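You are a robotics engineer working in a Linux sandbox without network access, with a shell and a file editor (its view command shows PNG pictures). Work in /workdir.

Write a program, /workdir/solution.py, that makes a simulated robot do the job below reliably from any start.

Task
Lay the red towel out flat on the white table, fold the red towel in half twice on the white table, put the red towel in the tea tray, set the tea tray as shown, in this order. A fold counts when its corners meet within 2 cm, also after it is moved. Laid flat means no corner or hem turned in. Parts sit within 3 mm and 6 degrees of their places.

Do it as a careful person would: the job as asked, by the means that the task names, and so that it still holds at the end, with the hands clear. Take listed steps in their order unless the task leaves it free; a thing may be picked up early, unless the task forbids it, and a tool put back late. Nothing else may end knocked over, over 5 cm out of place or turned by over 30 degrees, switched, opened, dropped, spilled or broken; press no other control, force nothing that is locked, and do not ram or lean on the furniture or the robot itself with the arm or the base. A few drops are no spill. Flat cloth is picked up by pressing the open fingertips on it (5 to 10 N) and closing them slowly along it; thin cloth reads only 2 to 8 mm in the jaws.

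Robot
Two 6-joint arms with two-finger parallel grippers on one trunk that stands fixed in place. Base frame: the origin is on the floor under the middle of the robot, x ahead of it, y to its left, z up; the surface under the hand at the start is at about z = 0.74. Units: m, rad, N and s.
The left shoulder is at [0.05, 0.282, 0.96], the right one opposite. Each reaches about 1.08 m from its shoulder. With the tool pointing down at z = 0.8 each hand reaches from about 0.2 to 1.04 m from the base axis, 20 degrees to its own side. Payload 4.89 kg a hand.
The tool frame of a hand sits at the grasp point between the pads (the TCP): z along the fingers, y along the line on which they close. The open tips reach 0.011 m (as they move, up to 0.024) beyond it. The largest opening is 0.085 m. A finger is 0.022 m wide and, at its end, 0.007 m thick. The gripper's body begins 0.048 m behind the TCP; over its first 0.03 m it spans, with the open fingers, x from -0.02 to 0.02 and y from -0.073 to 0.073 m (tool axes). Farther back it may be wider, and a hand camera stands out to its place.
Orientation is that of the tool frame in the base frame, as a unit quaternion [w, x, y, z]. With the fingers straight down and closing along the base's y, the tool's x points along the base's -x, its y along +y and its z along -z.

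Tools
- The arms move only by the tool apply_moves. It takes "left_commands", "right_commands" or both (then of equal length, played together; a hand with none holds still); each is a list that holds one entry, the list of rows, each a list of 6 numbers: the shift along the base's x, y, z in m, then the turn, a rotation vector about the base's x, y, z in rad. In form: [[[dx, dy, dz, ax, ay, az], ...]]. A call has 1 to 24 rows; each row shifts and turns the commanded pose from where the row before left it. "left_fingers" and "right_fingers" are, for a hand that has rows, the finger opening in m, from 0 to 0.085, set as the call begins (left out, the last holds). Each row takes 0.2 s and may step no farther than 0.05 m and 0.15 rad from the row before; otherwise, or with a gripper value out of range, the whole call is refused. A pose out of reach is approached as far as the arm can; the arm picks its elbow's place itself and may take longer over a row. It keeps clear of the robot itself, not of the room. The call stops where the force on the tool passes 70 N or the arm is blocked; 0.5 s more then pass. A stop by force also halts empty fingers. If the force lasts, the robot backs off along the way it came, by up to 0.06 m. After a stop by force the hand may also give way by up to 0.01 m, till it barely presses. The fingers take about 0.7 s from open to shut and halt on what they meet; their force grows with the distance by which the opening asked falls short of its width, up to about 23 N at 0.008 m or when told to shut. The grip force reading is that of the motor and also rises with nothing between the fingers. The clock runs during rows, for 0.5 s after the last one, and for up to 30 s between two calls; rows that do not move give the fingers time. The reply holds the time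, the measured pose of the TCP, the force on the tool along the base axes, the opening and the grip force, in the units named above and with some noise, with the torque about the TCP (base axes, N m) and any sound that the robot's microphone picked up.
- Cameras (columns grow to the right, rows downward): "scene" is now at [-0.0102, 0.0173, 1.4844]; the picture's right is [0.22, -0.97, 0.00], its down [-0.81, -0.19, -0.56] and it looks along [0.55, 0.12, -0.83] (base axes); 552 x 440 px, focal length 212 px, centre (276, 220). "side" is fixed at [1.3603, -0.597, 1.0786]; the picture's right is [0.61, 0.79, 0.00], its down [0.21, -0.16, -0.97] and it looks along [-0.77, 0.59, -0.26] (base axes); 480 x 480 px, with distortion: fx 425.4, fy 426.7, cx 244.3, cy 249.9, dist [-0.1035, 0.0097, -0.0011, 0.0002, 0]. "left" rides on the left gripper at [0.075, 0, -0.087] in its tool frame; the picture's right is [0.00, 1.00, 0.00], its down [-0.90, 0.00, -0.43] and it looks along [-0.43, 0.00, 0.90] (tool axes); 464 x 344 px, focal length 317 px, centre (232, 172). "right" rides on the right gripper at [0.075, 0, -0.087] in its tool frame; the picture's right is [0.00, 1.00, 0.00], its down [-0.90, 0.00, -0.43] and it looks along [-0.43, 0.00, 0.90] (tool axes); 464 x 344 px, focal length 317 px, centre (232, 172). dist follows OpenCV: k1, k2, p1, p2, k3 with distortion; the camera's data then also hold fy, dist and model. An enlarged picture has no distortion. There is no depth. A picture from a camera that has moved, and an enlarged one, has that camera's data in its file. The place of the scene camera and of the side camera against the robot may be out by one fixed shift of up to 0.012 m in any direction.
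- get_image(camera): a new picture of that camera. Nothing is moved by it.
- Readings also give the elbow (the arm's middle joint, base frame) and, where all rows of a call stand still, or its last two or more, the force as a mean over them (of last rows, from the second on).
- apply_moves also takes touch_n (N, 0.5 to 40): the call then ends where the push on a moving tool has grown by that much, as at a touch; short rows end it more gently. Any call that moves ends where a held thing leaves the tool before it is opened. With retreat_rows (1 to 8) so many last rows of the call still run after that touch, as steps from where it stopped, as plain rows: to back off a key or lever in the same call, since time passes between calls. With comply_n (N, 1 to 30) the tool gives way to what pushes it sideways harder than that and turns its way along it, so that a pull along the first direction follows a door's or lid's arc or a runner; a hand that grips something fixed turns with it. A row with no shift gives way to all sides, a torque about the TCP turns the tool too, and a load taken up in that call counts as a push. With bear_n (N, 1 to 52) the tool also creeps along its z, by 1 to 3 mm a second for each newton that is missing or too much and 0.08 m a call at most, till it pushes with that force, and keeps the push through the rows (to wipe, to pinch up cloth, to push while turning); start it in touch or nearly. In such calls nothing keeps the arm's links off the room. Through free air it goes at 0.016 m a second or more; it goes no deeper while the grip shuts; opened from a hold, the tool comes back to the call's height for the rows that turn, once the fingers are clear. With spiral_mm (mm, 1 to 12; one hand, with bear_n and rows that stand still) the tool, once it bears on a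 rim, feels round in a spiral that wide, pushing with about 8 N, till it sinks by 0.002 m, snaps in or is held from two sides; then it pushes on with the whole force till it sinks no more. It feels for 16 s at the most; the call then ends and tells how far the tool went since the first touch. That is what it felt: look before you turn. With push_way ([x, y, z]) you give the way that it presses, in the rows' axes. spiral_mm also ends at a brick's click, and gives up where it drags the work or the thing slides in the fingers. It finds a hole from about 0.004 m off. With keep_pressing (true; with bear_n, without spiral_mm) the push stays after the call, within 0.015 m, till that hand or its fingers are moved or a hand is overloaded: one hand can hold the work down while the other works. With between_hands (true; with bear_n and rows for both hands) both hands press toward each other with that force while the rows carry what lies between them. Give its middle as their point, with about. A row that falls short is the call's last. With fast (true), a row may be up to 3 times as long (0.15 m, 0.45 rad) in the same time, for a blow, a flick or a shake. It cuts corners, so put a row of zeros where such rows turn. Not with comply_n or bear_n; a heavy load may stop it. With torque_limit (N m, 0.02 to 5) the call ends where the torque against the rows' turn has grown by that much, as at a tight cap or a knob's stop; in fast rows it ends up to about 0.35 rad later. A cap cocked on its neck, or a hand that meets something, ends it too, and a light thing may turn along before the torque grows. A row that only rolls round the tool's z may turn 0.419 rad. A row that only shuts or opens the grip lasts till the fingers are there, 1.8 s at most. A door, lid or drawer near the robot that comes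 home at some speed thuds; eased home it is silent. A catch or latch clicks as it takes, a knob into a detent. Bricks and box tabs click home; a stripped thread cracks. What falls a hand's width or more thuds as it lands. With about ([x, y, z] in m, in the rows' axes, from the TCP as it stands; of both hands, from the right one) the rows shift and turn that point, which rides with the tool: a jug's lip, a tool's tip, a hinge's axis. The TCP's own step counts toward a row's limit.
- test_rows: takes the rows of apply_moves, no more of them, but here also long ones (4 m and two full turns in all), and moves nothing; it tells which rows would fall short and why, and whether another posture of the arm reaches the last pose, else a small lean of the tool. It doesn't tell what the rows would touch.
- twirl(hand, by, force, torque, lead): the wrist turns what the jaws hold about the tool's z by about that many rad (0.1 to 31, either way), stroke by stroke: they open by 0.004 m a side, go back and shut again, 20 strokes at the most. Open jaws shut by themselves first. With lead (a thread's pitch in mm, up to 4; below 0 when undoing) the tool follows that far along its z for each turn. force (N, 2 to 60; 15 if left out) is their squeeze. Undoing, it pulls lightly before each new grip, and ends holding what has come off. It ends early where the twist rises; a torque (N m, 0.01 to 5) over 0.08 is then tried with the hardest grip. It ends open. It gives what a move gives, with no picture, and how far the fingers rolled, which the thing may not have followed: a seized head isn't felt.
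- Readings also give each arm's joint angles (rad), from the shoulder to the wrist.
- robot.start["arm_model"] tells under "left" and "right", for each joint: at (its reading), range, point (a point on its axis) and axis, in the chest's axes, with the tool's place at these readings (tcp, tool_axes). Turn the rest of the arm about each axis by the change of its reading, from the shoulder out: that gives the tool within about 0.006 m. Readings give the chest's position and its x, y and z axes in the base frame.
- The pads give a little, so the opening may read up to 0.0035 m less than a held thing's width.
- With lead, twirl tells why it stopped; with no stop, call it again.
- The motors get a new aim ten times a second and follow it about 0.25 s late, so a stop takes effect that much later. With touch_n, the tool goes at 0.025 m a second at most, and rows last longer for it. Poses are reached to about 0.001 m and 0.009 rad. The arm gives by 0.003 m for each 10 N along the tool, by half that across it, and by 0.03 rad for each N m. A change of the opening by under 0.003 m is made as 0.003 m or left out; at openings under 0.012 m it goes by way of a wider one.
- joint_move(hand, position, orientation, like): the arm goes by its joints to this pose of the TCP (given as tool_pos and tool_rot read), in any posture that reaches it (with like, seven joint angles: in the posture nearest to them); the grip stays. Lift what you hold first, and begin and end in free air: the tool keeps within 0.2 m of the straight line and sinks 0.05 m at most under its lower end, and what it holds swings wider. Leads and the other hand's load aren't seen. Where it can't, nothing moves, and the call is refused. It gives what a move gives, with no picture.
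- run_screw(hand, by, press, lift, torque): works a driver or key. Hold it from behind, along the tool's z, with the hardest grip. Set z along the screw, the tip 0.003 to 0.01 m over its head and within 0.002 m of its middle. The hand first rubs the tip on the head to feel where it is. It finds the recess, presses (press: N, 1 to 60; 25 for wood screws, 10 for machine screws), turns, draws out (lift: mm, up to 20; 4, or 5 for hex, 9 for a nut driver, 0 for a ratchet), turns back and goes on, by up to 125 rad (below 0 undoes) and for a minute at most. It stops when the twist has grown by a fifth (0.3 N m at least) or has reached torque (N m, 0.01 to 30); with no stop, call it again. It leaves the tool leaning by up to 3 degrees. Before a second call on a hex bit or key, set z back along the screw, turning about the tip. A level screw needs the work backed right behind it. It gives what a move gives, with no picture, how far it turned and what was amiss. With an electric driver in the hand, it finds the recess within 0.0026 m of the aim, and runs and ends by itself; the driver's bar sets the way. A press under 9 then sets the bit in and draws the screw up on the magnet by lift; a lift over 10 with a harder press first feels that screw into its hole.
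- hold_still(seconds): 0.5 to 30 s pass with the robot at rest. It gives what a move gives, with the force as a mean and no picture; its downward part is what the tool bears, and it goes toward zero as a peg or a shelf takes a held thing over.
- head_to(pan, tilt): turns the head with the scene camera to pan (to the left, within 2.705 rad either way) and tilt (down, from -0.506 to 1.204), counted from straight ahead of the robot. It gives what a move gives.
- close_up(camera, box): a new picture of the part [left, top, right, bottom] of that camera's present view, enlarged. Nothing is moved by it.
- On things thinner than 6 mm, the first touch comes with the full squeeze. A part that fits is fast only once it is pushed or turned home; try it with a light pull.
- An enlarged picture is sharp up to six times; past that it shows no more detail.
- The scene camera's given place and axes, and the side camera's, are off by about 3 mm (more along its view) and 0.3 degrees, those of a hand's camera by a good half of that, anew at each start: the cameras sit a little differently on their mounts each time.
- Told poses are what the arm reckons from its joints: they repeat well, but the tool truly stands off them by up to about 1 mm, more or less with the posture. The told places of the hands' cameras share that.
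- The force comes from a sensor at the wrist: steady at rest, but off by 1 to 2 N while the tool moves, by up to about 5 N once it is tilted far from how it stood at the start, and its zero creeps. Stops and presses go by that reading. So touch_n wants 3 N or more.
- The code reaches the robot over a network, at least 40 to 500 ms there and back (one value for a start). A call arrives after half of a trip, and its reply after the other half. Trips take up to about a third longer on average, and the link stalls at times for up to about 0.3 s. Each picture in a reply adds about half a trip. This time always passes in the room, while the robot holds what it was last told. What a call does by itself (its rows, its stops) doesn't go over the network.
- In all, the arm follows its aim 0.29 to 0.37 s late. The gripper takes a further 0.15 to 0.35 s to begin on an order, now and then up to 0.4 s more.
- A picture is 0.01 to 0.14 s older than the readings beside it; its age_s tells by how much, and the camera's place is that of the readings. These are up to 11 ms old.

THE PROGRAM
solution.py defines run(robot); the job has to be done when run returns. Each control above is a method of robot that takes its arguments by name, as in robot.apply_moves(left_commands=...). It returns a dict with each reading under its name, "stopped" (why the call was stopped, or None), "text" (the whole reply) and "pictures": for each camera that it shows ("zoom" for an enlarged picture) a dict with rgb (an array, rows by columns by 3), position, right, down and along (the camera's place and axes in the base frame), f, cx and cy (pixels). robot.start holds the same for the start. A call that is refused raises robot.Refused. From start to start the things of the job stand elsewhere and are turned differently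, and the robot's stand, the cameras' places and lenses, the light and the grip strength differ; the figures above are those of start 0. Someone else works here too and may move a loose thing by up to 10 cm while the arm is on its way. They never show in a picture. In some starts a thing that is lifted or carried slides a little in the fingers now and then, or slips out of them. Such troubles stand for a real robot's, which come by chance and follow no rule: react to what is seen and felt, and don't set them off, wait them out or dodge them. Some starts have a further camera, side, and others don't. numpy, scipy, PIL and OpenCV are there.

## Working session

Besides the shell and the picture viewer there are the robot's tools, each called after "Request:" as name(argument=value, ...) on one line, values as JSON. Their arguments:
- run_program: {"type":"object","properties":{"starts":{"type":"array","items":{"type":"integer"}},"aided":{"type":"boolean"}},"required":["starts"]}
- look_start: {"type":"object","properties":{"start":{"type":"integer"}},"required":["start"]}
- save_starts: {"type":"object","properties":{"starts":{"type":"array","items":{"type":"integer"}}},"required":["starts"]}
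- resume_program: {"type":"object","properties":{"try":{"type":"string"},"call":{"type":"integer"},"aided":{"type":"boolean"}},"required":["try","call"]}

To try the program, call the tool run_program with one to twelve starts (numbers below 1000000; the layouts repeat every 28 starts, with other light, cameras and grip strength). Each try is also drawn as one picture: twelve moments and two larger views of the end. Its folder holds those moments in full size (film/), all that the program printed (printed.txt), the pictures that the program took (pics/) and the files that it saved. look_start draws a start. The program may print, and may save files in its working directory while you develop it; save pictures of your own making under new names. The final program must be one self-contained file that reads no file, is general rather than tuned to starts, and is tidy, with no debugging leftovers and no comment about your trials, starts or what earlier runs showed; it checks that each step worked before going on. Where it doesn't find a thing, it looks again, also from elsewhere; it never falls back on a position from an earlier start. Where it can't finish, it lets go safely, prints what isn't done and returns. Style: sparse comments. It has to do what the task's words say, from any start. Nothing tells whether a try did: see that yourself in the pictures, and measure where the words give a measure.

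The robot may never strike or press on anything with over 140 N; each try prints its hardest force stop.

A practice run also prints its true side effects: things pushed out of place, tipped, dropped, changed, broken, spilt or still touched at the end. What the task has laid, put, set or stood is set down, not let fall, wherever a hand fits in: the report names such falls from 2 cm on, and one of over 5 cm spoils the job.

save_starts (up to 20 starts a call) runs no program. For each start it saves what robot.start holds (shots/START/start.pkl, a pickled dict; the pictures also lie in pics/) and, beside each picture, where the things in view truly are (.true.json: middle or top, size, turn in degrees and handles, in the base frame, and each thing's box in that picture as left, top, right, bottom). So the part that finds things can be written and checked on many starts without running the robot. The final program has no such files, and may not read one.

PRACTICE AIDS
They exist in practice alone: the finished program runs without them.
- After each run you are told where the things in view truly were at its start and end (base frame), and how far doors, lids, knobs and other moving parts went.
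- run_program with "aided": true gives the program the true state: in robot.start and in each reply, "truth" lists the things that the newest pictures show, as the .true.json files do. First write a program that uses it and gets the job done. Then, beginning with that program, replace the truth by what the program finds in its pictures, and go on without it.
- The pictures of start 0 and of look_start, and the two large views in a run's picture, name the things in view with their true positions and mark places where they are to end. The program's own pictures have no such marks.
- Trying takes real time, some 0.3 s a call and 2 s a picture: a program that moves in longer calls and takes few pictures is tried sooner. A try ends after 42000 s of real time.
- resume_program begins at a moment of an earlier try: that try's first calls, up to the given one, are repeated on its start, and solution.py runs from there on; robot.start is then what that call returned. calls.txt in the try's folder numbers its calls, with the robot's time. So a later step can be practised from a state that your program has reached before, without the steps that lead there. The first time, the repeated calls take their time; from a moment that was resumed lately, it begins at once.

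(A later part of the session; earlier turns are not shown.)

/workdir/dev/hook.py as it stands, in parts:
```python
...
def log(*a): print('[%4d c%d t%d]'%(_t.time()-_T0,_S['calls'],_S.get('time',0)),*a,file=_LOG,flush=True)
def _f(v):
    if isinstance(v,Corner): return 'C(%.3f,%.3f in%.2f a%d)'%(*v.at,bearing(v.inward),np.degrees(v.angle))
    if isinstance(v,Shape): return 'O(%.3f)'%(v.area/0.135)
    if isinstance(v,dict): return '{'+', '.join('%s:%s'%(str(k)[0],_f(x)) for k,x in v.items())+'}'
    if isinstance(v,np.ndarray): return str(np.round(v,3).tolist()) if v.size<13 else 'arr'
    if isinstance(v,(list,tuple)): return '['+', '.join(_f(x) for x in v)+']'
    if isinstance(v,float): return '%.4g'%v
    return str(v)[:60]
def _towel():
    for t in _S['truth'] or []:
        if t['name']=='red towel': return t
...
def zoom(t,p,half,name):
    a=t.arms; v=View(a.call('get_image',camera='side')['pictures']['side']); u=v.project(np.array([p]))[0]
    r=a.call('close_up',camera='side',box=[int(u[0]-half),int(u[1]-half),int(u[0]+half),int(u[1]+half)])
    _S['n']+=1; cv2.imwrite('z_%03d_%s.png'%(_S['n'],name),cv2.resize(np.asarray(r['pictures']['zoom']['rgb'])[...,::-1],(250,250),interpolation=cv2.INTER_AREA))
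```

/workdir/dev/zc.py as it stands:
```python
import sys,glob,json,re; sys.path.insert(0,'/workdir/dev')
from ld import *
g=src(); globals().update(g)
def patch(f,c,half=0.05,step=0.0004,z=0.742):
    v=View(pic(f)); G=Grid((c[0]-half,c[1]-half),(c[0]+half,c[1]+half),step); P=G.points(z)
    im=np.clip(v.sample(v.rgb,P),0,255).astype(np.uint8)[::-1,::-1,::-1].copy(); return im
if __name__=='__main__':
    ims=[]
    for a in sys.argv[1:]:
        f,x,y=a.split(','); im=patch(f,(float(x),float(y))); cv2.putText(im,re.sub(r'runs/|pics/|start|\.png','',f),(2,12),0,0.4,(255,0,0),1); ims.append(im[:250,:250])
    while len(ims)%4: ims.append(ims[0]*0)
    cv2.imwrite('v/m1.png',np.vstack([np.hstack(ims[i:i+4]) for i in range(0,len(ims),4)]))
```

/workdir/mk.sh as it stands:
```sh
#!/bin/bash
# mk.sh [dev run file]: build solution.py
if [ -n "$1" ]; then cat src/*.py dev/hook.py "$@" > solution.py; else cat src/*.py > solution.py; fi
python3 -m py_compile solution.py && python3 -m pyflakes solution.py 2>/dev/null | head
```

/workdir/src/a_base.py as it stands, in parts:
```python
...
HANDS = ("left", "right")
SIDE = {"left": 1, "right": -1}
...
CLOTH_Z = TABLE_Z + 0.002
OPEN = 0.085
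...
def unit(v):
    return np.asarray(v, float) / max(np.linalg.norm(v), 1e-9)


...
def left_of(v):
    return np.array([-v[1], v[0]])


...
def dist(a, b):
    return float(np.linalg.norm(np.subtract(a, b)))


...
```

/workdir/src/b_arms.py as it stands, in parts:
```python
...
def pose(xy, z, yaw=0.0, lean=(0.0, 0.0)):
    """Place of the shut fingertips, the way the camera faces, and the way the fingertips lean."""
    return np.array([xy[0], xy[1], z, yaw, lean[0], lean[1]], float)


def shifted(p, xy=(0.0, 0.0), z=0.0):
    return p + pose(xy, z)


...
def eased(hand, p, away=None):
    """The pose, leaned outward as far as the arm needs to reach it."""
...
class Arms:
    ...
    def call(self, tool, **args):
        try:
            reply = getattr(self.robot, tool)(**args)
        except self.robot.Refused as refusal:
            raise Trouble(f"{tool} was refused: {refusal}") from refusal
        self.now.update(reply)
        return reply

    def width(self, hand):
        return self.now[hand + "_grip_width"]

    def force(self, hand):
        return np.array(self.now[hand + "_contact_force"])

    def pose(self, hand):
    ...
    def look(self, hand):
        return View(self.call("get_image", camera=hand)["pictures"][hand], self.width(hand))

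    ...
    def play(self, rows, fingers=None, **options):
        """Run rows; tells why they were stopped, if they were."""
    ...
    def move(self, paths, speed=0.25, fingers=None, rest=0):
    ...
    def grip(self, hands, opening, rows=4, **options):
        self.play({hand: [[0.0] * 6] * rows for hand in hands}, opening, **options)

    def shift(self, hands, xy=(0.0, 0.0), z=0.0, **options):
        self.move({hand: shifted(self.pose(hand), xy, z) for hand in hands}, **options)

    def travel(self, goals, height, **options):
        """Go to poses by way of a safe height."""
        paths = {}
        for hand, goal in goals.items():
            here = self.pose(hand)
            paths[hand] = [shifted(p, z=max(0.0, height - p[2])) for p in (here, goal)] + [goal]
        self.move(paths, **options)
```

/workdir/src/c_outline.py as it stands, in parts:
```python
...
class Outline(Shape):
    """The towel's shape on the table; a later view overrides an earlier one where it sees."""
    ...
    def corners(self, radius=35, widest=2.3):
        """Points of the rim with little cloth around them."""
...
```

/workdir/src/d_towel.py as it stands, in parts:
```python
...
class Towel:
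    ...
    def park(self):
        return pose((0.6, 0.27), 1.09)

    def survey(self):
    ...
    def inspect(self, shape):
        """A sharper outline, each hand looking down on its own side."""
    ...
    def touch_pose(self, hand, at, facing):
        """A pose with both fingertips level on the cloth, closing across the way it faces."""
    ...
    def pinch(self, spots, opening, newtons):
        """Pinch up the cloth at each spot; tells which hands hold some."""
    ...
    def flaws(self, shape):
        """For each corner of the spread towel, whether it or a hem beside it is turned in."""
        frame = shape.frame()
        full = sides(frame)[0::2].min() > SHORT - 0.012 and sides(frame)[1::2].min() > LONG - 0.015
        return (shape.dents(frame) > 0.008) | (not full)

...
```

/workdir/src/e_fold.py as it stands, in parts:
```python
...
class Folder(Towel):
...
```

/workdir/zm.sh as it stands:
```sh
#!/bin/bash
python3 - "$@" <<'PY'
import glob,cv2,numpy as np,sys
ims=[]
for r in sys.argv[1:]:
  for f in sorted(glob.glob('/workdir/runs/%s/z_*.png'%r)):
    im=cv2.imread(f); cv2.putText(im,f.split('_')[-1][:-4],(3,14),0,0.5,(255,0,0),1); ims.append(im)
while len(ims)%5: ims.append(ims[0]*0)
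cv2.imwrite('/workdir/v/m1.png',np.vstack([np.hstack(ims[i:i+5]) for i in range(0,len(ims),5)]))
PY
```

```bash
cd /workdir && R=runs/046_start; ls ${R}107/pics/*right.png ${R}102/pics/*right.png ${R}106/pics/*left.png | sed 's/.*start//; s/pics.//; s/.png//' | tr '\n' ' '; python3 dev/zc.py ${R}109/pics/084_right.png,0.97,-0.24 ${R}109/pics/088_right.png,0.97,-0.24 ${R}109/pics/140_right.png,0.97,-0.24 ${R}109/pics/087_left.png,0.97,0.16 ${R}109/pics/111_right.png,1.03,-0.24  ${R}109/pics/056_right.png,1.03,-0.24 ${R}109/pics/162_right.png,1.03,-0.24 ${R}109/pics/139_left.png,0.97,0.16
```

```text
102/000_right 102/002_right 102/005_right 102/053_right 102/057_right 102/078_right 102/082_right 102/085_right 102/100_right 102/104_right 102/123_right 102/126_right 102/129_right 102/137_right 102/152_right 102/155_right 102/173_right 102/176_right 102/180_right 102/187_right 102/201_right 102/204_right 102/222_right 102/225_right 102/228_right 102/241_right 102/245_right 102/261_right 106/000_left 106/016_left 106/018_left 106/033_left 106/035_left 106/054_left 106/079_left 106/082_left 106/109_left 106/131_left 106/134_left 106/160_left 106/181_left 106/184_left 106/201_left 106/222_left 106/225_left 106/242_left 107/000_right 107/002_right 107/005_right 107/056_right 107/060_right 107/080_right 107/084_right 107/087_right 107/107_right 107/110_right 107/114_right 107/122_right 107/136_right 107/140_right 107/158_right 107/162_right 107/165_right 107/179_right 107/182_right 107/200_right 107/203_right 107/206_right 107/220_right 107/223_right 107/241_right 107/244_right 107/247_right 107/259_right 
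```

View /workdir/v/m1.png

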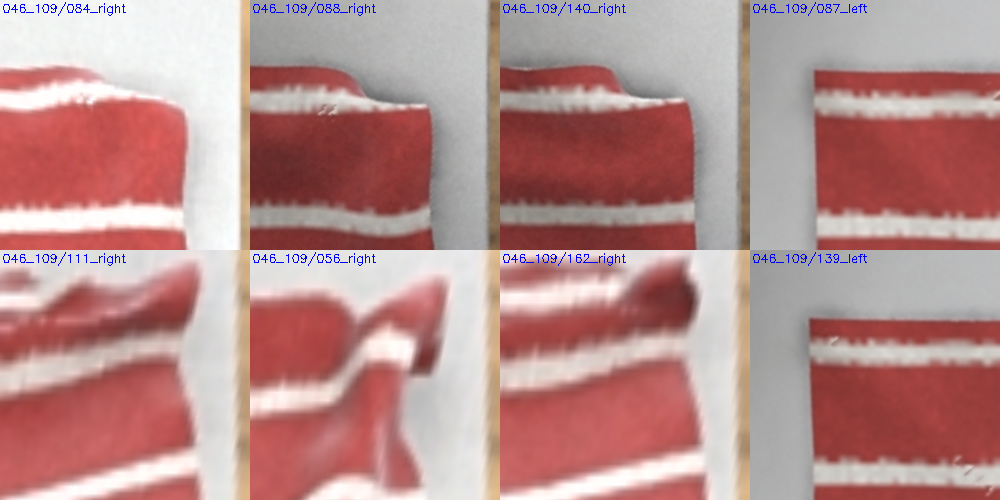

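```bash
cd /workdir && cat > dev/r6.py <<'E'
def run(robot):
    arms=Arms(robot); t=Folder(arms); t.mid=-0.039; t.edge=-0.281
    def Z(n,p,h=32):
        zoom(t,p,h,n); log(n,_towel()['own_corners'],_f(arms.width('right')))
    arms.travel({'left':t.park()},0.9)
    c=np.array([0.993,-0.267]); inw=unit([-0.89,0.6])
    Z('start',[0.975,-0.25,0.745])
    p=t.touch_pose('right',c+0.075*inw,left_of(inw)*-1); log(_f(p))
    arms.travel({'right':shifted(p,z=0.1)},0.88,fingers=0.04)
    t.pinch({'right':p},0.04,8); Z('pinched',[0.96,-0.24,0.755])
    arms.shift(['right'],z=0.03); Z('up5',[0.96,-0.24,0.765])
    arms.shift(['right'],z=0.04); Z('up9',[0.95,-0.23,0.785])
    arms.call('hold_still',seconds=10); Z('wait',[0.95,-0.23,0.785])
    arms.shift(['right'],-0.05*inw,0.0); 
    arms.move({'right':shifted(p,-0.03*inw,0.05)},0.05); Z('land',[0.98,-0.25,0.765])
    arms.move({'right':shifted(p,-0.01*inw,0.03)},0.05); Z('land2',[0.98,-0.25,0.755])
    arms.move({'right':shifted(p,0.01*inw,0.003)},0.05); Z('land3',[0.97,-0.25,0.75])
    for part in (0.0,0.6,1.0): arms.grip(['right'],part*0.045,3,bear_n=6)
    arms.shift(['right'],z=0.08); Z('open',[0.97,-0.25,0.745])
E
./mk.sh dev/r6.py
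```

```text
(no output)
```

Request:
resume_program(try="046_start109", call=60, aided=true)

```text
start 109: the program ran to its end; ended at 235 s after 35 calls; force stops 0; side effects: none; picture: runs/047_start109/film.png
truly, at the start (base frame, m): red towel middle [0.93, -0.049, 0.768], its own corners [[0.955, -0.044, 0.741], [1.036, -0.049, 0.741], [0.87, -0.022, 0.755], [0.772, -0.105, 0.743]], 17% lying open; white table top [0.87, 0.085, 0.74], turned 0.0 degrees; tea tray top [0.395, -0.138, 0.744], turned 0.0 degrees; glass holder middle [0.276, 0.1, 0.755], turned -98.0 degrees; gold-rimmed tea glass middle [0.275, 0.182, 0.78], turned 151.0 degrees; glass holder middle [0.375, 0.094, 0.755], turned 5.0 degrees; gold-rimmed tea glass middle [0.369, 0.188, 0.78], turned -82.0 degrees; glass holder middle [0.492, 0.096, 0.755], turned -11.0 degrees; gold-rimmed tea glass middle [0.456, 0.189, 0.78], turned 13.0 degrees; sugar shaker middle [0.539, 0.18, 0.772], turned -68.0 degrees; tea tray middle [0.395, -0.095, 0.752], turned 0.0 degrees; tea tray leaflet middle [0.468, 0.341, 0.873], turned 0.0 degrees; fixings tray middle [0.66, 0.57, 0.82], turned 90.0 degrees; upholstery button middle [0.52, 0.545, 0.806], turned 90.0 degrees; hex nut middle [0.641, 0.582, 0.809], turned 91.0 degrees; button press lever middle [0.375, 0.582, 1.125], turned to -0.0 degrees (shut 0.0, open 80.0)
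truly, at the end (base frame, m): red towel middle [0.878, -0.1, 0.74], its own corners [[1.007, 0.141, 0.748], [0.699, 0.1, 0.741], [0.764, -0.294, 0.677], [0.978, -0.248, 0.741]], 84% lying open; white table top [0.87, 0.085, 0.74], turned 0.0 degrees; tea tray top [0.395, -0.138, 0.744], turned 0.0 degrees; glass holder middle [0.276, 0.1, 0.755], turned -98.0 degrees; gold-rimmed tea glass middle [0.275, 0.182, 0.78], turned 151.0 degrees; glass holder middle [0.375, 0.094, 0.755], turned 5.0 degrees; gold-rimmed tea glass middle [0.369, 0.188, 0.78], turned -82.0 degrees; glass holder middle [0.492, 0.096, 0.755], turned -11.0 degrees; gold-rimmed tea glass middle [0.456, 0.189, 0.78], turned 13.0 degrees; sugar shaker middle [0.539, 0.18, 0.772], turned -68.0 degrees; tea tray leaflet middle [0.468, 0.341, 0.873], turned 0.0 degrees; button press lever middle [0.375, 0.582, 1.125], turned to -0.0 degrees (shut 0.0, open 80.0); upholstery button middle [0.52, 0.545, 0.806], turned 90.0 degrees; button press ram middle [0.36, 0.55, 0.896], slid to 0.0 (shut 0.0, open 0.042); fixings tray middle [0.66, 0.57, 0.82], turned 90.0 degrees; hex nut middle [0.641, 0.582, 0.809], turned 91.0 degrees
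truly, parts that move: button press lever turns from 0 (shut) to 80 (open) degrees: -0 at the start, -0 to -0 on the way, -0 at the end; button press ram slides from 0 (shut) to 42 (open) mm: 0 at the start, 0 to 0 on the way, 0 at the end
```

```bash
cd /workdir && cut -c1-200 runs/047_start109/log.txt; ./zm.sh 047_start109
```

```text
[ 887 c3 t177] start [[0.993, 0.186, 0.748], [0.679, 0.191, 0.741], [0.68, -0.266, 0.741], [0.964, -0.252, 0.741]] 0.0851
[ 887 c3 t177] [0.931, -0.225, 0.742, 0.978, -0.0, -0.0]
[ 890 c4 t182] > pinch {r:[0.931, -0.225, 0.742, 0.978, -0.0, -0.0]} 0.04 8
[ 947 c8 t195] < pinch [right] w 0.0851 0.0019 
[ 955 c10 t195] pinched [[0.993, 0.183, 0.748], [0.681, 0.176, 0.741], [0.695, -0.278, 0.741], [0.964, -0.248, 0.741]] 0.0019
[ 972 c13 t198] up5 [[0.994, 0.181, 0.747], [0.681, 0.176, 0.741], [0.695, -0.279, 0.741], [0.932, -0.227, 0.744]] 0.0019
[ 988 c16 t200] up9 [[0.999, 0.169, 0.747], [0.685, 0.16, 0.741], [0.715, -0.298, 0.741], [0.935, -0.229, 0.785]] 0.0019
[1056 c19 t213] wait [[0.999, 0.169, 0.747], [0.685, 0.16, 0.741], [0.715, -0.298, 0.741], [0.935, -0.229, 0.785]] 0.0019
[1085 c23 t218] land [[1.007, 0.145, 0.748], [0.696, 0.115, 0.741], [0.758, -0.31, 0.695], [0.959, -0.242, 0.746]] 0.0019
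[1102 c26 t221] land2 [[1.007, 0.145, 0.748], [0.696, 0.115, 0.741], [0.752, -0.308, 0.694], [0.968, -0.247, 0.743]] 0.0019
[1122 c29 t224] land3 [[1.007, 0.145, 0.748], [0.696, 0.115, 0.741], [0.749, -0.304, 0.693], [0.964, -0.24, 0.741]] 0.0019
[1164 c35 t233] open [[1.007, 0.141, 0.748], [0.699, 0.1, 0.741], [0.764, -0.294, 0.677], [0.978, -0.248, 0.741]] 0.0452
```

View /workdir/v/m1.png

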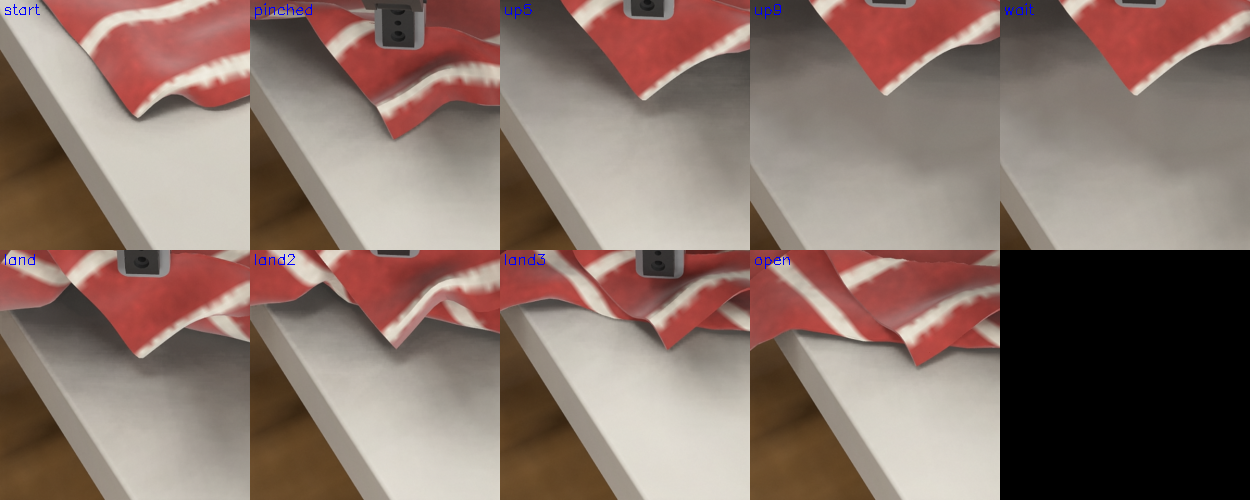

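```bash
cd /workdir && cat > dev/r6.py <<'E'
def run(robot):
    arms=Arms(robot); t=Folder(arms); t.mid=-0.039; t.edge=-0.281
    def Z(n,p,h=32):
        zoom(t,p,h,n); log(n,_towel()['own_corners'],_f(arms.width('right')))
    arms.travel({'left':t.park()},0.9)
    c=np.array([0.993,-0.267]); inw=unit([-0.89,0.6])
    p=t.touch_pose('right',c+0.07*inw,left_of(inw)*-1); log(_f(p))
    arms.travel({'right':shifted(p,z=0.1)},0.88,fingers=0.04)
    t.pinch({'right':p},0.04,8); Z('pinched',[0.96,-0.24,0.755])
    arms.move({'right':shifted(p,z=0.003)},0.05); Z('down',[0.97,-0.25,0.75])
    for part in (0.0,0.6,1.0): arms.grip(['right'],part*0.045,3,bear_n=6)
    arms.shift(['right'],z=0.08); Z('open',[0.97,-0.25,0.745])
    tip=np.array(_towel()['own_corners'][3][:2])
    for off in (0.012,0.028):
        q=eased('right',pose(tip+off*inw,0.743,0.978))
        arms.move({'right':[shifted(q,z=0.03),q]},0.08,fingers=0.0)
        arms.grip(['right'],0.0,12,bear_n=30); log(_f(arms.force('right')))
        arms.shift(['right'],z=0.04)
    Z('pressed',[0.97,-0.25,0.745])
    tip=np.array(_towel()['own_corners'][0][:2])
    q=eased('left',pose(tip+0.012*unit([-1,-1]),0.743,0.0))
    arms.travel({'left':shifted(q,z=0.03)},0.88,fingers=0.0); arms.move({'left':q},0.08)
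    arms.grip(['left'],0.0,12,bear_n=30); log(_f(arms.force('left')))
    arms.shift(['left'],z=0.08); Z('leftpressed',[0.99,0.18,0.745],20)
    t.pinch({'right':p},0.04,8)
    arms.shift(['right'],z=0.06); Z('up8',[0.95,-0.23,0.785])
E
./mk.sh dev/r6.py
```

```text
(no output)
```

Request:
resume_program(try="046_start109", call=60, aided=true)

```text
start 109: the program ran to its end; ended at 251 s after 38 calls; force stops 0; side effects: tt towel is still touched; picture: runs/048_start109/film.png
truly, at the start (base frame, m): red towel middle [0.93, -0.049, 0.768], its own corners [[0.955, -0.044, 0.741], [1.036, -0.049, 0.741], [0.87, -0.022, 0.755], [0.772, -0.105, 0.743]], 17% lying open; white table top [0.87, 0.085, 0.74], turned 0.0 degrees; tea tray top [0.395, -0.138, 0.744], turned 0.0 degrees; glass holder middle [0.276, 0.1, 0.755], turned -98.0 degrees; gold-rimmed tea glass middle [0.275, 0.182, 0.78], turned 151.0 degrees; glass holder middle [0.375, 0.094, 0.755], turned 5.0 degrees; gold-rimmed tea glass middle [0.369, 0.188, 0.78], turned -82.0 degrees; glass holder middle [0.492, 0.096, 0.755], turned -11.0 degrees; gold-rimmed tea glass middle [0.456, 0.189, 0.78], turned 13.0 degrees; sugar shaker middle [0.539, 0.18, 0.772], turned -68.0 degrees; tea tray middle [0.395, -0.095, 0.752], turned 0.0 degrees; tea tray leaflet middle [0.468, 0.341, 0.873], turned 0.0 degrees; fixings tray middle [0.66, 0.57, 0.82], turned 90.0 degrees; upholstery button middle [0.52, 0.545, 0.806], turned 90.0 degrees; hex nut middle [0.641, 0.582, 0.809], turned 91.0 degrees; button press lever middle [0.375, 0.582, 1.125], turned to -0.0 degrees (shut 0.0, open 80.0)
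truly, at the end (base frame, m): red towel middle [0.853, -0.063, 0.753], its own corners [[1.002, 0.168, 0.746], [0.688, 0.155, 0.741], [0.721, -0.301, 0.738], [0.922, -0.228, 0.776]], 91% lying open; white table top [0.87, 0.085, 0.74], turned 0.0 degrees; tea tray top [0.395, -0.138, 0.744], turned 0.0 degrees; glass holder middle [0.276, 0.1, 0.755], turned -98.0 degrees; gold-rimmed tea glass middle [0.275, 0.182, 0.78], turned 151.0 degrees; glass holder middle [0.375, 0.094, 0.755], turned 5.0 degrees; gold-rimmed tea glass middle [0.369, 0.188, 0.78], turned -82.0 degrees; glass holder middle [0.492, 0.096, 0.755], turned -11.0 degrees; gold-rimmed tea glass middle [0.456, 0.189, 0.78], turned 13.0 degrees; sugar shaker middle [0.539, 0.18, 0.772], turned -68.0 degrees; folded purple t-shirt middle [1.341, -0.073, 0.769], turned 1.0 degrees; purple t-shirt middle [1.346, -0.089, 0.79], its own corners (two of the hem, then the upper outer ends) [[1.304, 0.069, 0.788], [1.396, 0.067, 0.789], [1.447, -0.036, 0.789], [1.246, -0.032, 0.789]], the middle of its top edge [1.35, 0.094, 0.781], 29% lying open; folded purple t-shirt middle [1.348, -0.055, 0.749], turned -1.0 degrees
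truly, parts that move: button press lever turns from 0 (shut) to 80 (open) degrees: -0 at the start, -0 to -0 on the way, -0 at the end
```

```bash
cd /workdir && cut -c1-200 runs/048_start109/log.txt; ./zm.sh 048_start109
```

```text
[   4 c1 t177] [0.935, -0.228, 0.742, 0.978, -0.0, -0.0]
[   7 c2 t181] > pinch {r:[0.935, -0.228, 0.742, 0.978, -0.0, -0.0]} 0.04 8
[  58 c6 t193] < pinch [right] w 0.0851 0.0027 
[  65 c8 t193] pinched [[0.994, 0.181, 0.748], [0.682, 0.173, 0.741], [0.697, -0.282, 0.741], [0.943, -0.242, 0.741]] 0.0027
[  80 c11 t196] down [[0.994, 0.181, 0.748], [0.682, 0.173, 0.741], [0.697, -0.282, 0.741], [0.946, -0.245, 0.741]] 0.0027
[ 121 c17 t206] open [[0.994, 0.181, 0.748], [0.682, 0.173, 0.741], [0.697, -0.282, 0.741], [0.963, -0.256, 0.741]] 0.0452
[ 142 c19 t213] [-4.9, -0.5, 28.8]
[ 173 c22 t220] [-6.1, -0.1, 30.2]
[ 182 c25 t221] pressed [[0.994, 0.181, 0.748], [0.682, 0.173, 0.741], [0.697, -0.282, 0.741], [0.97, -0.257, 0.741]] 0
[ 210 c28 t232] [-7.6, -1.3, 29.8]
[ 219 c31 t234] leftpressed [[0.997, 0.18, 0.745], [0.682, 0.173, 0.741], [0.697, -0.282, 0.741], [0.97, -0.257, 0.741]] 0
[ 219 c31 t234] > pinch {r:[0.935, -0.228, 0.742, 0.978, -0.0, -0.0]} 0.04 8
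[ 287 c35 t248] < pinch [right] w 0.0000 0.0019 
[ 306 c38 t249] up8 [[1.002, 0.168, 0.746], [0.688, 0.155, 0.741], [0.721, -0.301, 0.738], [0.921, -0.227, 0.776]] 0.0019
```

View /workdir/v/m1.png

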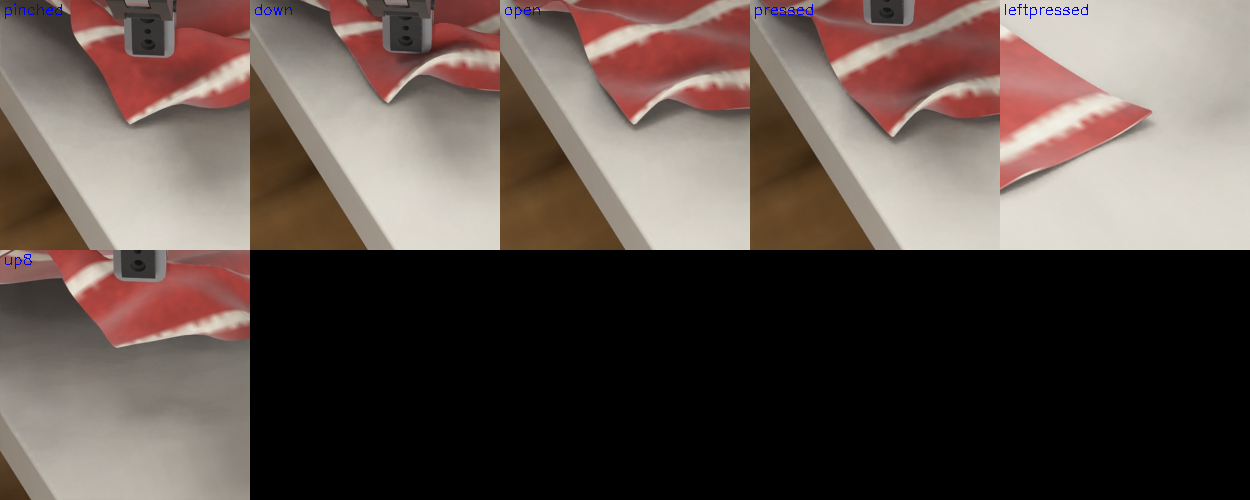

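```bash
cd /workdir && cat > dev/r6.py <<'E'
def untuck(t,hand,c,inw,Z=lambda *a:None):
    arms=t.arms; op=0.04
    facing=left_of(inw); facing=facing*np.sign(facing[0])
    p=t.touch_pose(hand,c+0.082*inw,facing); log(_f(p))
    arms.travel({hand:shifted(p,z=0.1)},0.88,fingers=op)
    t.pinch({hand:p},op,8); Z('pinched')
    arms.move({hand:shifted(p,z=0.05)},0.08); Z('up')
    arms.move({hand:[shifted(p,0.02*inw,0.03),shifted(p,0.03*inw,0.004)]},0.05); Z('down')
    arms.grip([hand],0.03,3); arms.shift([hand],z=0.05); Z('let')
def smooth(t,hand,c,inw,Z=lambda *a:None):
    arms=t.arms
    arms.travel({hand:pose(c+0.03*inw-0.04*X,0.9)},0.88,fingers=OPEN,rest=1)
    s=Outline([arms.look(hand)]); k=min(s.corners(widest=3.0),key=lambda k:k.angle+10*dist(k.at,c)); log(_f(k))
    q=eased(hand,pose(k.at+0.012*k.inward,CLOTH_Z+0.001,0.0))
    arms.move({hand:shifted(q,z=0.03)},0.2,fingers=0.0); arms.move({hand:q},0.08)
    arms.grip([hand],0.0,3,bear_n=4); Z('on')
    by=c-k.at-0.005*inw; n=int(np.ceil(np.linalg.norm(by)/0.008))
    arms.play({hand:[[*(by/n),0,0,0,0]]*n},bear_n=4)
    arms.shift([hand],z=0.06); Z('out')
def run(robot):
    arms=Arms(robot); t=Folder(arms); t.mid=-0.039; t.edge=-0.281
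    def Z(n):
        zoom(t,[0.955,-0.235,0.755],45,n); log(n,_towel()['own_corners'])
    arms.travel({'left':t.park()},0.9)
    c=np.array([0.993,-0.267]); inw=unit([-1,1])
    untuck(t,'right',c,inw,Z); smooth(t,'right',c,inw,Z)
    t.flaws(t.inspect(t.survey())); os.rename(sorted(glob.glob('o_*'))[-1],'last.png')
    cv2.imwrite('z_999_end.png',cv2.resize(cv2.imread('last.png'),(250,250)))
import os,glob
E
./mk.sh dev/r6.py
```

```text
(no output)
```

Request:
resume_program(try="046_start109", call=60, aided=true)

```text
start 109: the program ran to its end; ended at 233 s after 34 calls; force stops 0; side effects: none; picture: runs/049_start109/film.png
truly, at the start (base frame, m): red towel middle [0.93, -0.049, 0.768], its own corners [[0.955, -0.044, 0.741], [1.036, -0.049, 0.741], [0.87, -0.022, 0.755], [0.772, -0.105, 0.743]], 17% lying open; white table top [0.87, 0.085, 0.74], turned 0.0 degrees; tea tray top [0.395, -0.138, 0.744], turned 0.0 degrees; glass holder middle [0.276, 0.1, 0.755], turned -98.0 degrees; gold-rimmed tea glass middle [0.275, 0.182, 0.78], turned 151.0 degrees; glass holder middle [0.375, 0.094, 0.755], turned 5.0 degrees; gold-rimmed tea glass middle [0.369, 0.188, 0.78], turned -82.0 degrees; glass holder middle [0.492, 0.096, 0.755], turned -11.0 degrees; gold-rimmed tea glass middle [0.456, 0.189, 0.78], turned 13.0 degrees; sugar shaker middle [0.539, 0.18, 0.772], turned -68.0 degrees; tea tray middle [0.395, -0.095, 0.752], turned 0.0 degrees; tea tray leaflet middle [0.468, 0.341, 0.873], turned 0.0 degrees; fixings tray middle [0.66, 0.57, 0.82], turned 90.0 degrees; upholstery button middle [0.52, 0.545, 0.806], turned 90.0 degrees; hex nut middle [0.641, 0.582, 0.809], turned 91.0 degrees; button press lever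 middle [0.375, 0.582, 1.125], turned to -0.0 degrees (shut 0.0, open 80.0)
truly, at the end (base frame, m): red towel middle [0.848, -0.057, 0.742], its own corners [[1.002, 0.171, 0.747], [0.688, 0.166, 0.741], [0.704, -0.289, 0.741], [0.983, -0.254, 0.741]], 95% lying open; white table top [0.87, 0.085, 0.74], turned 0.0 degrees; tea tray top [0.395, -0.138, 0.744], turned 0.0 degrees; glass holder middle [0.276, 0.1, 0.755], turned -98.0 degrees; gold-rimmed tea glass middle [0.275, 0.182, 0.78], turned 151.0 degrees; glass holder middle [0.375, 0.094, 0.755], turned 5.0 degrees; gold-rimmed tea glass middle [0.369, 0.188, 0.78], turned -82.0 degrees; glass holder middle [0.492, 0.096, 0.755], turned -11.0 degrees; gold-rimmed tea glass middle [0.456, 0.189, 0.78], turned 13.0 degrees; sugar shaker middle [0.539, 0.18, 0.772], turned -68.0 degrees
truly, parts that move: button press lever turns from 0 (shut) to 80 (open) degrees: -0 at the start, -0 to -0 on the way, -0 at the end
```

```bash
cd /workdir && cut -c1-200 runs/049_start109/log.txt; ./zm.sh 049_start109
```

```text
[   4 c1 t177] [0.935, -0.209, 0.742, 0.785, -0.0, -0.0]
[   7 c2 t181] > pinch {r:[0.935, -0.209, 0.742, 0.785, -0.0, -0.0]} 0.04 8
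[  61 c6 t193] < pinch [right] w 0.0851 0.0023 
[  69 c8 t193] pinched [[0.997, 0.179, 0.748], [0.684, 0.174, 0.741], [0.693, -0.279, 0.741], [0.977, -0.244, 0.741]]
[  86 c11 t196] up [[1.002, 0.171, 0.747], [0.688, 0.166, 0.741], [0.704, -0.289, 0.741], [0.963, -0.229, 0.741]]
[ 108 c14 t200] down [[1.002, 0.171, 0.747], [0.688, 0.166, 0.741], [0.704, -0.289, 0.741], [0.957, -0.229, 0.744]]
[ 123 c18 t205] let [[1.002, 0.171, 0.747], [0.688, 0.166, 0.741], [0.704, -0.289, 0.741], [0.96, -0.23, 0.741]]
[ 127 c20 t209] C(0.956,-0.234 in2.48 a93)
[ 147 c25 t215] on [[1.002, 0.171, 0.747], [0.688, 0.166, 0.741], [0.704, -0.289, 0.741], [0.961, -0.231, 0.741]]
[ 166 c29 t220] out [[1.002, 0.171, 0.747], [0.688, 0.166, 0.741], [0.704, -0.289, 0.741], [0.983, -0.254, 0.741]]
[ 172 c31 t226] < survey O(1.001)  TRUE [[1.002, 0.171, 0.747], [0.688, 0.166, 0.741], [0.704, -0.289, 0.741], [0.983, -0.254, 0.741]] sides [314, 455, 281, 425] top 0.77 open 0.95
[ 178 c34 t231] < inspect O(0.994)  TRUE [[1.002, 0.171, 0.747], [0.688, 0.166, 0.741], [0.704, -0.289, 0.741], [0.983, -0.254, 0.741]] sides [314, 455, 281, 425] top 0.77 open 0.95
[ 178 c34 t231] notflat sides [0.303, 0.412, 0.316, 0.463] dents [10.0, 24.0, 1.0, 2.0]
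```

View /workdir/v/m1.png

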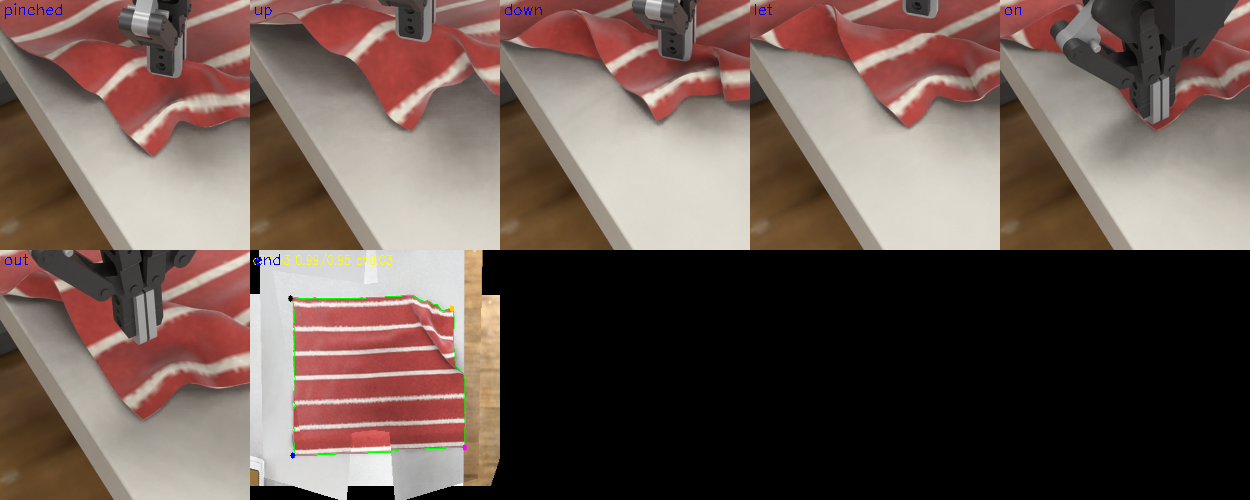

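```bash
cd /workdir && cat > dev/r6.py <<'E'
def run(robot):
    arms=Arms(robot); t=Folder(arms); t.mid=-0.039; t.edge=-0.281
    def Z(n,y,x=0.965):
        zoom(t,[x,y,0.748],34,n); log(n,_towel()['own_corners'])
    arms.travel({'left':t.park()},0.9)
    Z('before',-0.05,0.99)
    for y,wait in ((-0.12,0),(0.04,60)):
        p=t.touch_pose('right',np.array([0.981,y]),X); log(_f(p))
        arms.travel({'right':shifted(p,z=0.06)},0.84,fingers=0.048)
        t.pinch({'right':p},0.048,8); Z('pinched',y,0.98)
        for _ in range(wait//30): arms.call('hold_still',seconds=30)
        arms.move({'right':shifted(p,z=0.003)},0.05)
        for part in (0.0,0.6,1.0): arms.grip(['right'],part*0.052,3,bear_n=6)
        arms.shift(['right'],z=0.08); Z('open%d'%wait,y,0.98)
    sp={'left':eased('left',pose((0.975,0.13),CLOTH_Z+0.001)),'right':eased('right',pose((0.975,-0.19),CLOTH_Z+0.001))}
    arms.travel({h:shifted(p,z=0.03) for h,p in sp.items()},0.84,fingers=0.0); arms.move(sp,0.08)
    arms.grip(HANDS,0.0,3,bear_n=4)
    arms.play({h:[[0,0.005*SIDE[h],0,0,0,0]]*4 for h in HANDS},bear_n=4); log(_f(arms.force('left')),_f(arms.force('right')))
    arms.shift(HANDS,z=0.1); Z('end0',-0.12,0.98); Z('end60',0.04,0.98)
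E
./mk.sh dev/r6.py
```

```text
(no output)
```

Request:
resume_program(try="046_start109", call=60, aided=true)

```text
start 109: the program ran to its end; ended at 305 s after 42 calls; force stops 0; side effects: none; picture: runs/050_start109/film.png
truly, at the start (base frame, m): red towel middle [0.93, -0.049, 0.768], its own corners [[0.955, -0.044, 0.741], [1.036, -0.049, 0.741], [0.87, -0.022, 0.755], [0.772, -0.105, 0.743]], 17% lying open; white table top [0.87, 0.085, 0.74], turned 0.0 degrees; tea tray top [0.395, -0.138, 0.744], turned 0.0 degrees; glass holder middle [0.276, 0.1, 0.755], turned -98.0 degrees; gold-rimmed tea glass middle [0.275, 0.182, 0.78], turned 151.0 degrees; glass holder middle [0.375, 0.094, 0.755], turned 5.0 degrees; gold-rimmed tea glass middle [0.369, 0.188, 0.78], turned -82.0 degrees; glass holder middle [0.492, 0.096, 0.755], turned -11.0 degrees; gold-rimmed tea glass middle [0.456, 0.189, 0.78], turned 13.0 degrees; sugar shaker middle [0.539, 0.18, 0.772], turned -68.0 degrees; tea tray middle [0.395, -0.095, 0.752], turned 0.0 degrees; tea tray leaflet middle [0.468, 0.341, 0.873], turned 0.0 degrees; fixings tray middle [0.66, 0.57, 0.82], turned 90.0 degrees; upholstery button middle [0.52, 0.545, 0.806], turned 90.0 degrees; hex nut middle [0.641, 0.582, 0.809], turned 91.0 degrees; button press lever middle [0.375, 0.582, 1.125], turned to -0.0 degrees (shut 0.0, open 80.0)
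truly, at the end (base frame, m): red towel middle [0.848, -0.041, 0.741], its own corners [[1.002, 0.189, 0.746], [0.692, 0.186, 0.741], [0.694, -0.266, 0.741], [0.976, -0.253, 0.741]], 98% lying open; white table top [0.87, 0.085, 0.74], turned 0.0 degrees; tea tray top [0.395, -0.138, 0.744], turned 0.0 degrees; glass holder middle [0.276, 0.1, 0.755], turned -98.0 degrees; gold-rimmed tea glass middle [0.275, 0.182, 0.78], turned 151.0 degrees; glass holder middle [0.375, 0.094, 0.755], turned 5.0 degrees; gold-rimmed tea glass middle [0.369, 0.188, 0.78], turned -82.0 degrees; glass holder middle [0.492, 0.096, 0.755], turned -11.0 degrees; gold-rimmed tea glass middle [0.456, 0.189, 0.78], turned 13.0 degrees; sugar shaker middle [0.539, 0.18, 0.772], turned -68.0 degrees; purple t-shirt middle [1.346, -0.089, 0.79], its own corners (two of the hem, then the upper outer ends) [[1.304, 0.069, 0.788], [1.396, 0.067, 0.789], [1.447, -0.036, 0.789], [1.246, -0.032, 0.789]], the middle of its top edge [1.35, 0.094, 0.781], 29% lying open; folded purple t-shirt middle [1.341, -0.073, 0.769], turned 1.0 degrees; folded purple t-shirt middle [1.348, -0.055, 0.749], turned -1.0 degrees
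truly, parts that move: button press lever turns from 0 (shut) to 80 (open) degrees: -0 at the start, -0 to -0 on the way, -0 at the end
```

```bash
cd /workdir && cut -c1-200 runs/050_start109/log.txt; ./zm.sh 050_start109
```

```text
[   6 c3 t177] before [[0.993, 0.186, 0.748], [0.679, 0.191, 0.741], [0.68, -0.266, 0.741], [0.964, -0.252, 0.741]]
[   6 c3 t177] [0.981, -0.12, 0.742, 0.0, 0.25, 0.0]
[  10 c4 t183] > pinch {r:[0.981, -0.12, 0.742, 0.0, 0.25, 0.0]} 0.048 8
[  67 c8 t195] < pinch [right] w 0.0851 0.0027 
[  75 c10 t195] pinched [[1.007, 0.169, 0.748], [0.693, 0.186, 0.741], [0.689, -0.269, 0.741], [0.972, -0.239, 0.741]]
[ 124 c17 t206] open0 [[1.007, 0.169, 0.747], [0.693, 0.186, 0.741], [0.687, -0.268, 0.741], [0.965, -0.25, 0.741]]
[ 124 c17 t206] [0.981, 0.04, 0.742, 0.0, 0.462, 0.217]
[ 126 c18 t209] > pinch {r:[0.981, 0.04, 0.742, 0.0, 0.462, 0.217]} 0.048 8
[ 162 c22 t218] < pinch [right] w 0.0851 0.0019 
[ 169 c24 t218] pinched [[1.006, 0.166, 0.747], [0.693, 0.187, 0.741], [0.698, -0.264, 0.741], [0.977, -0.238, 0.741]]
[ 534 c33 t290] open60 [[1.006, 0.167, 0.748], [0.693, 0.187, 0.741], [0.698, -0.265, 0.741], [0.977, -0.238, 0.741]]
[ 559 c37 t300] [-0.6, -2.4, 3.2] [0.0, 1.9, 4.9]
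[ 567 c40 t302] end0 [[1.002, 0.189, 0.746], [0.692, 0.186, 0.741], [0.694, -0.266, 0.741], [0.976, -0.253, 0.741]]
[ 569 c42 t302] end60 [[1.002, 0.189, 0.746], [0.692, 0.186, 0.741], [0.694, -0.266, 0.741], [0.976, -0.253, 0.741]]
```

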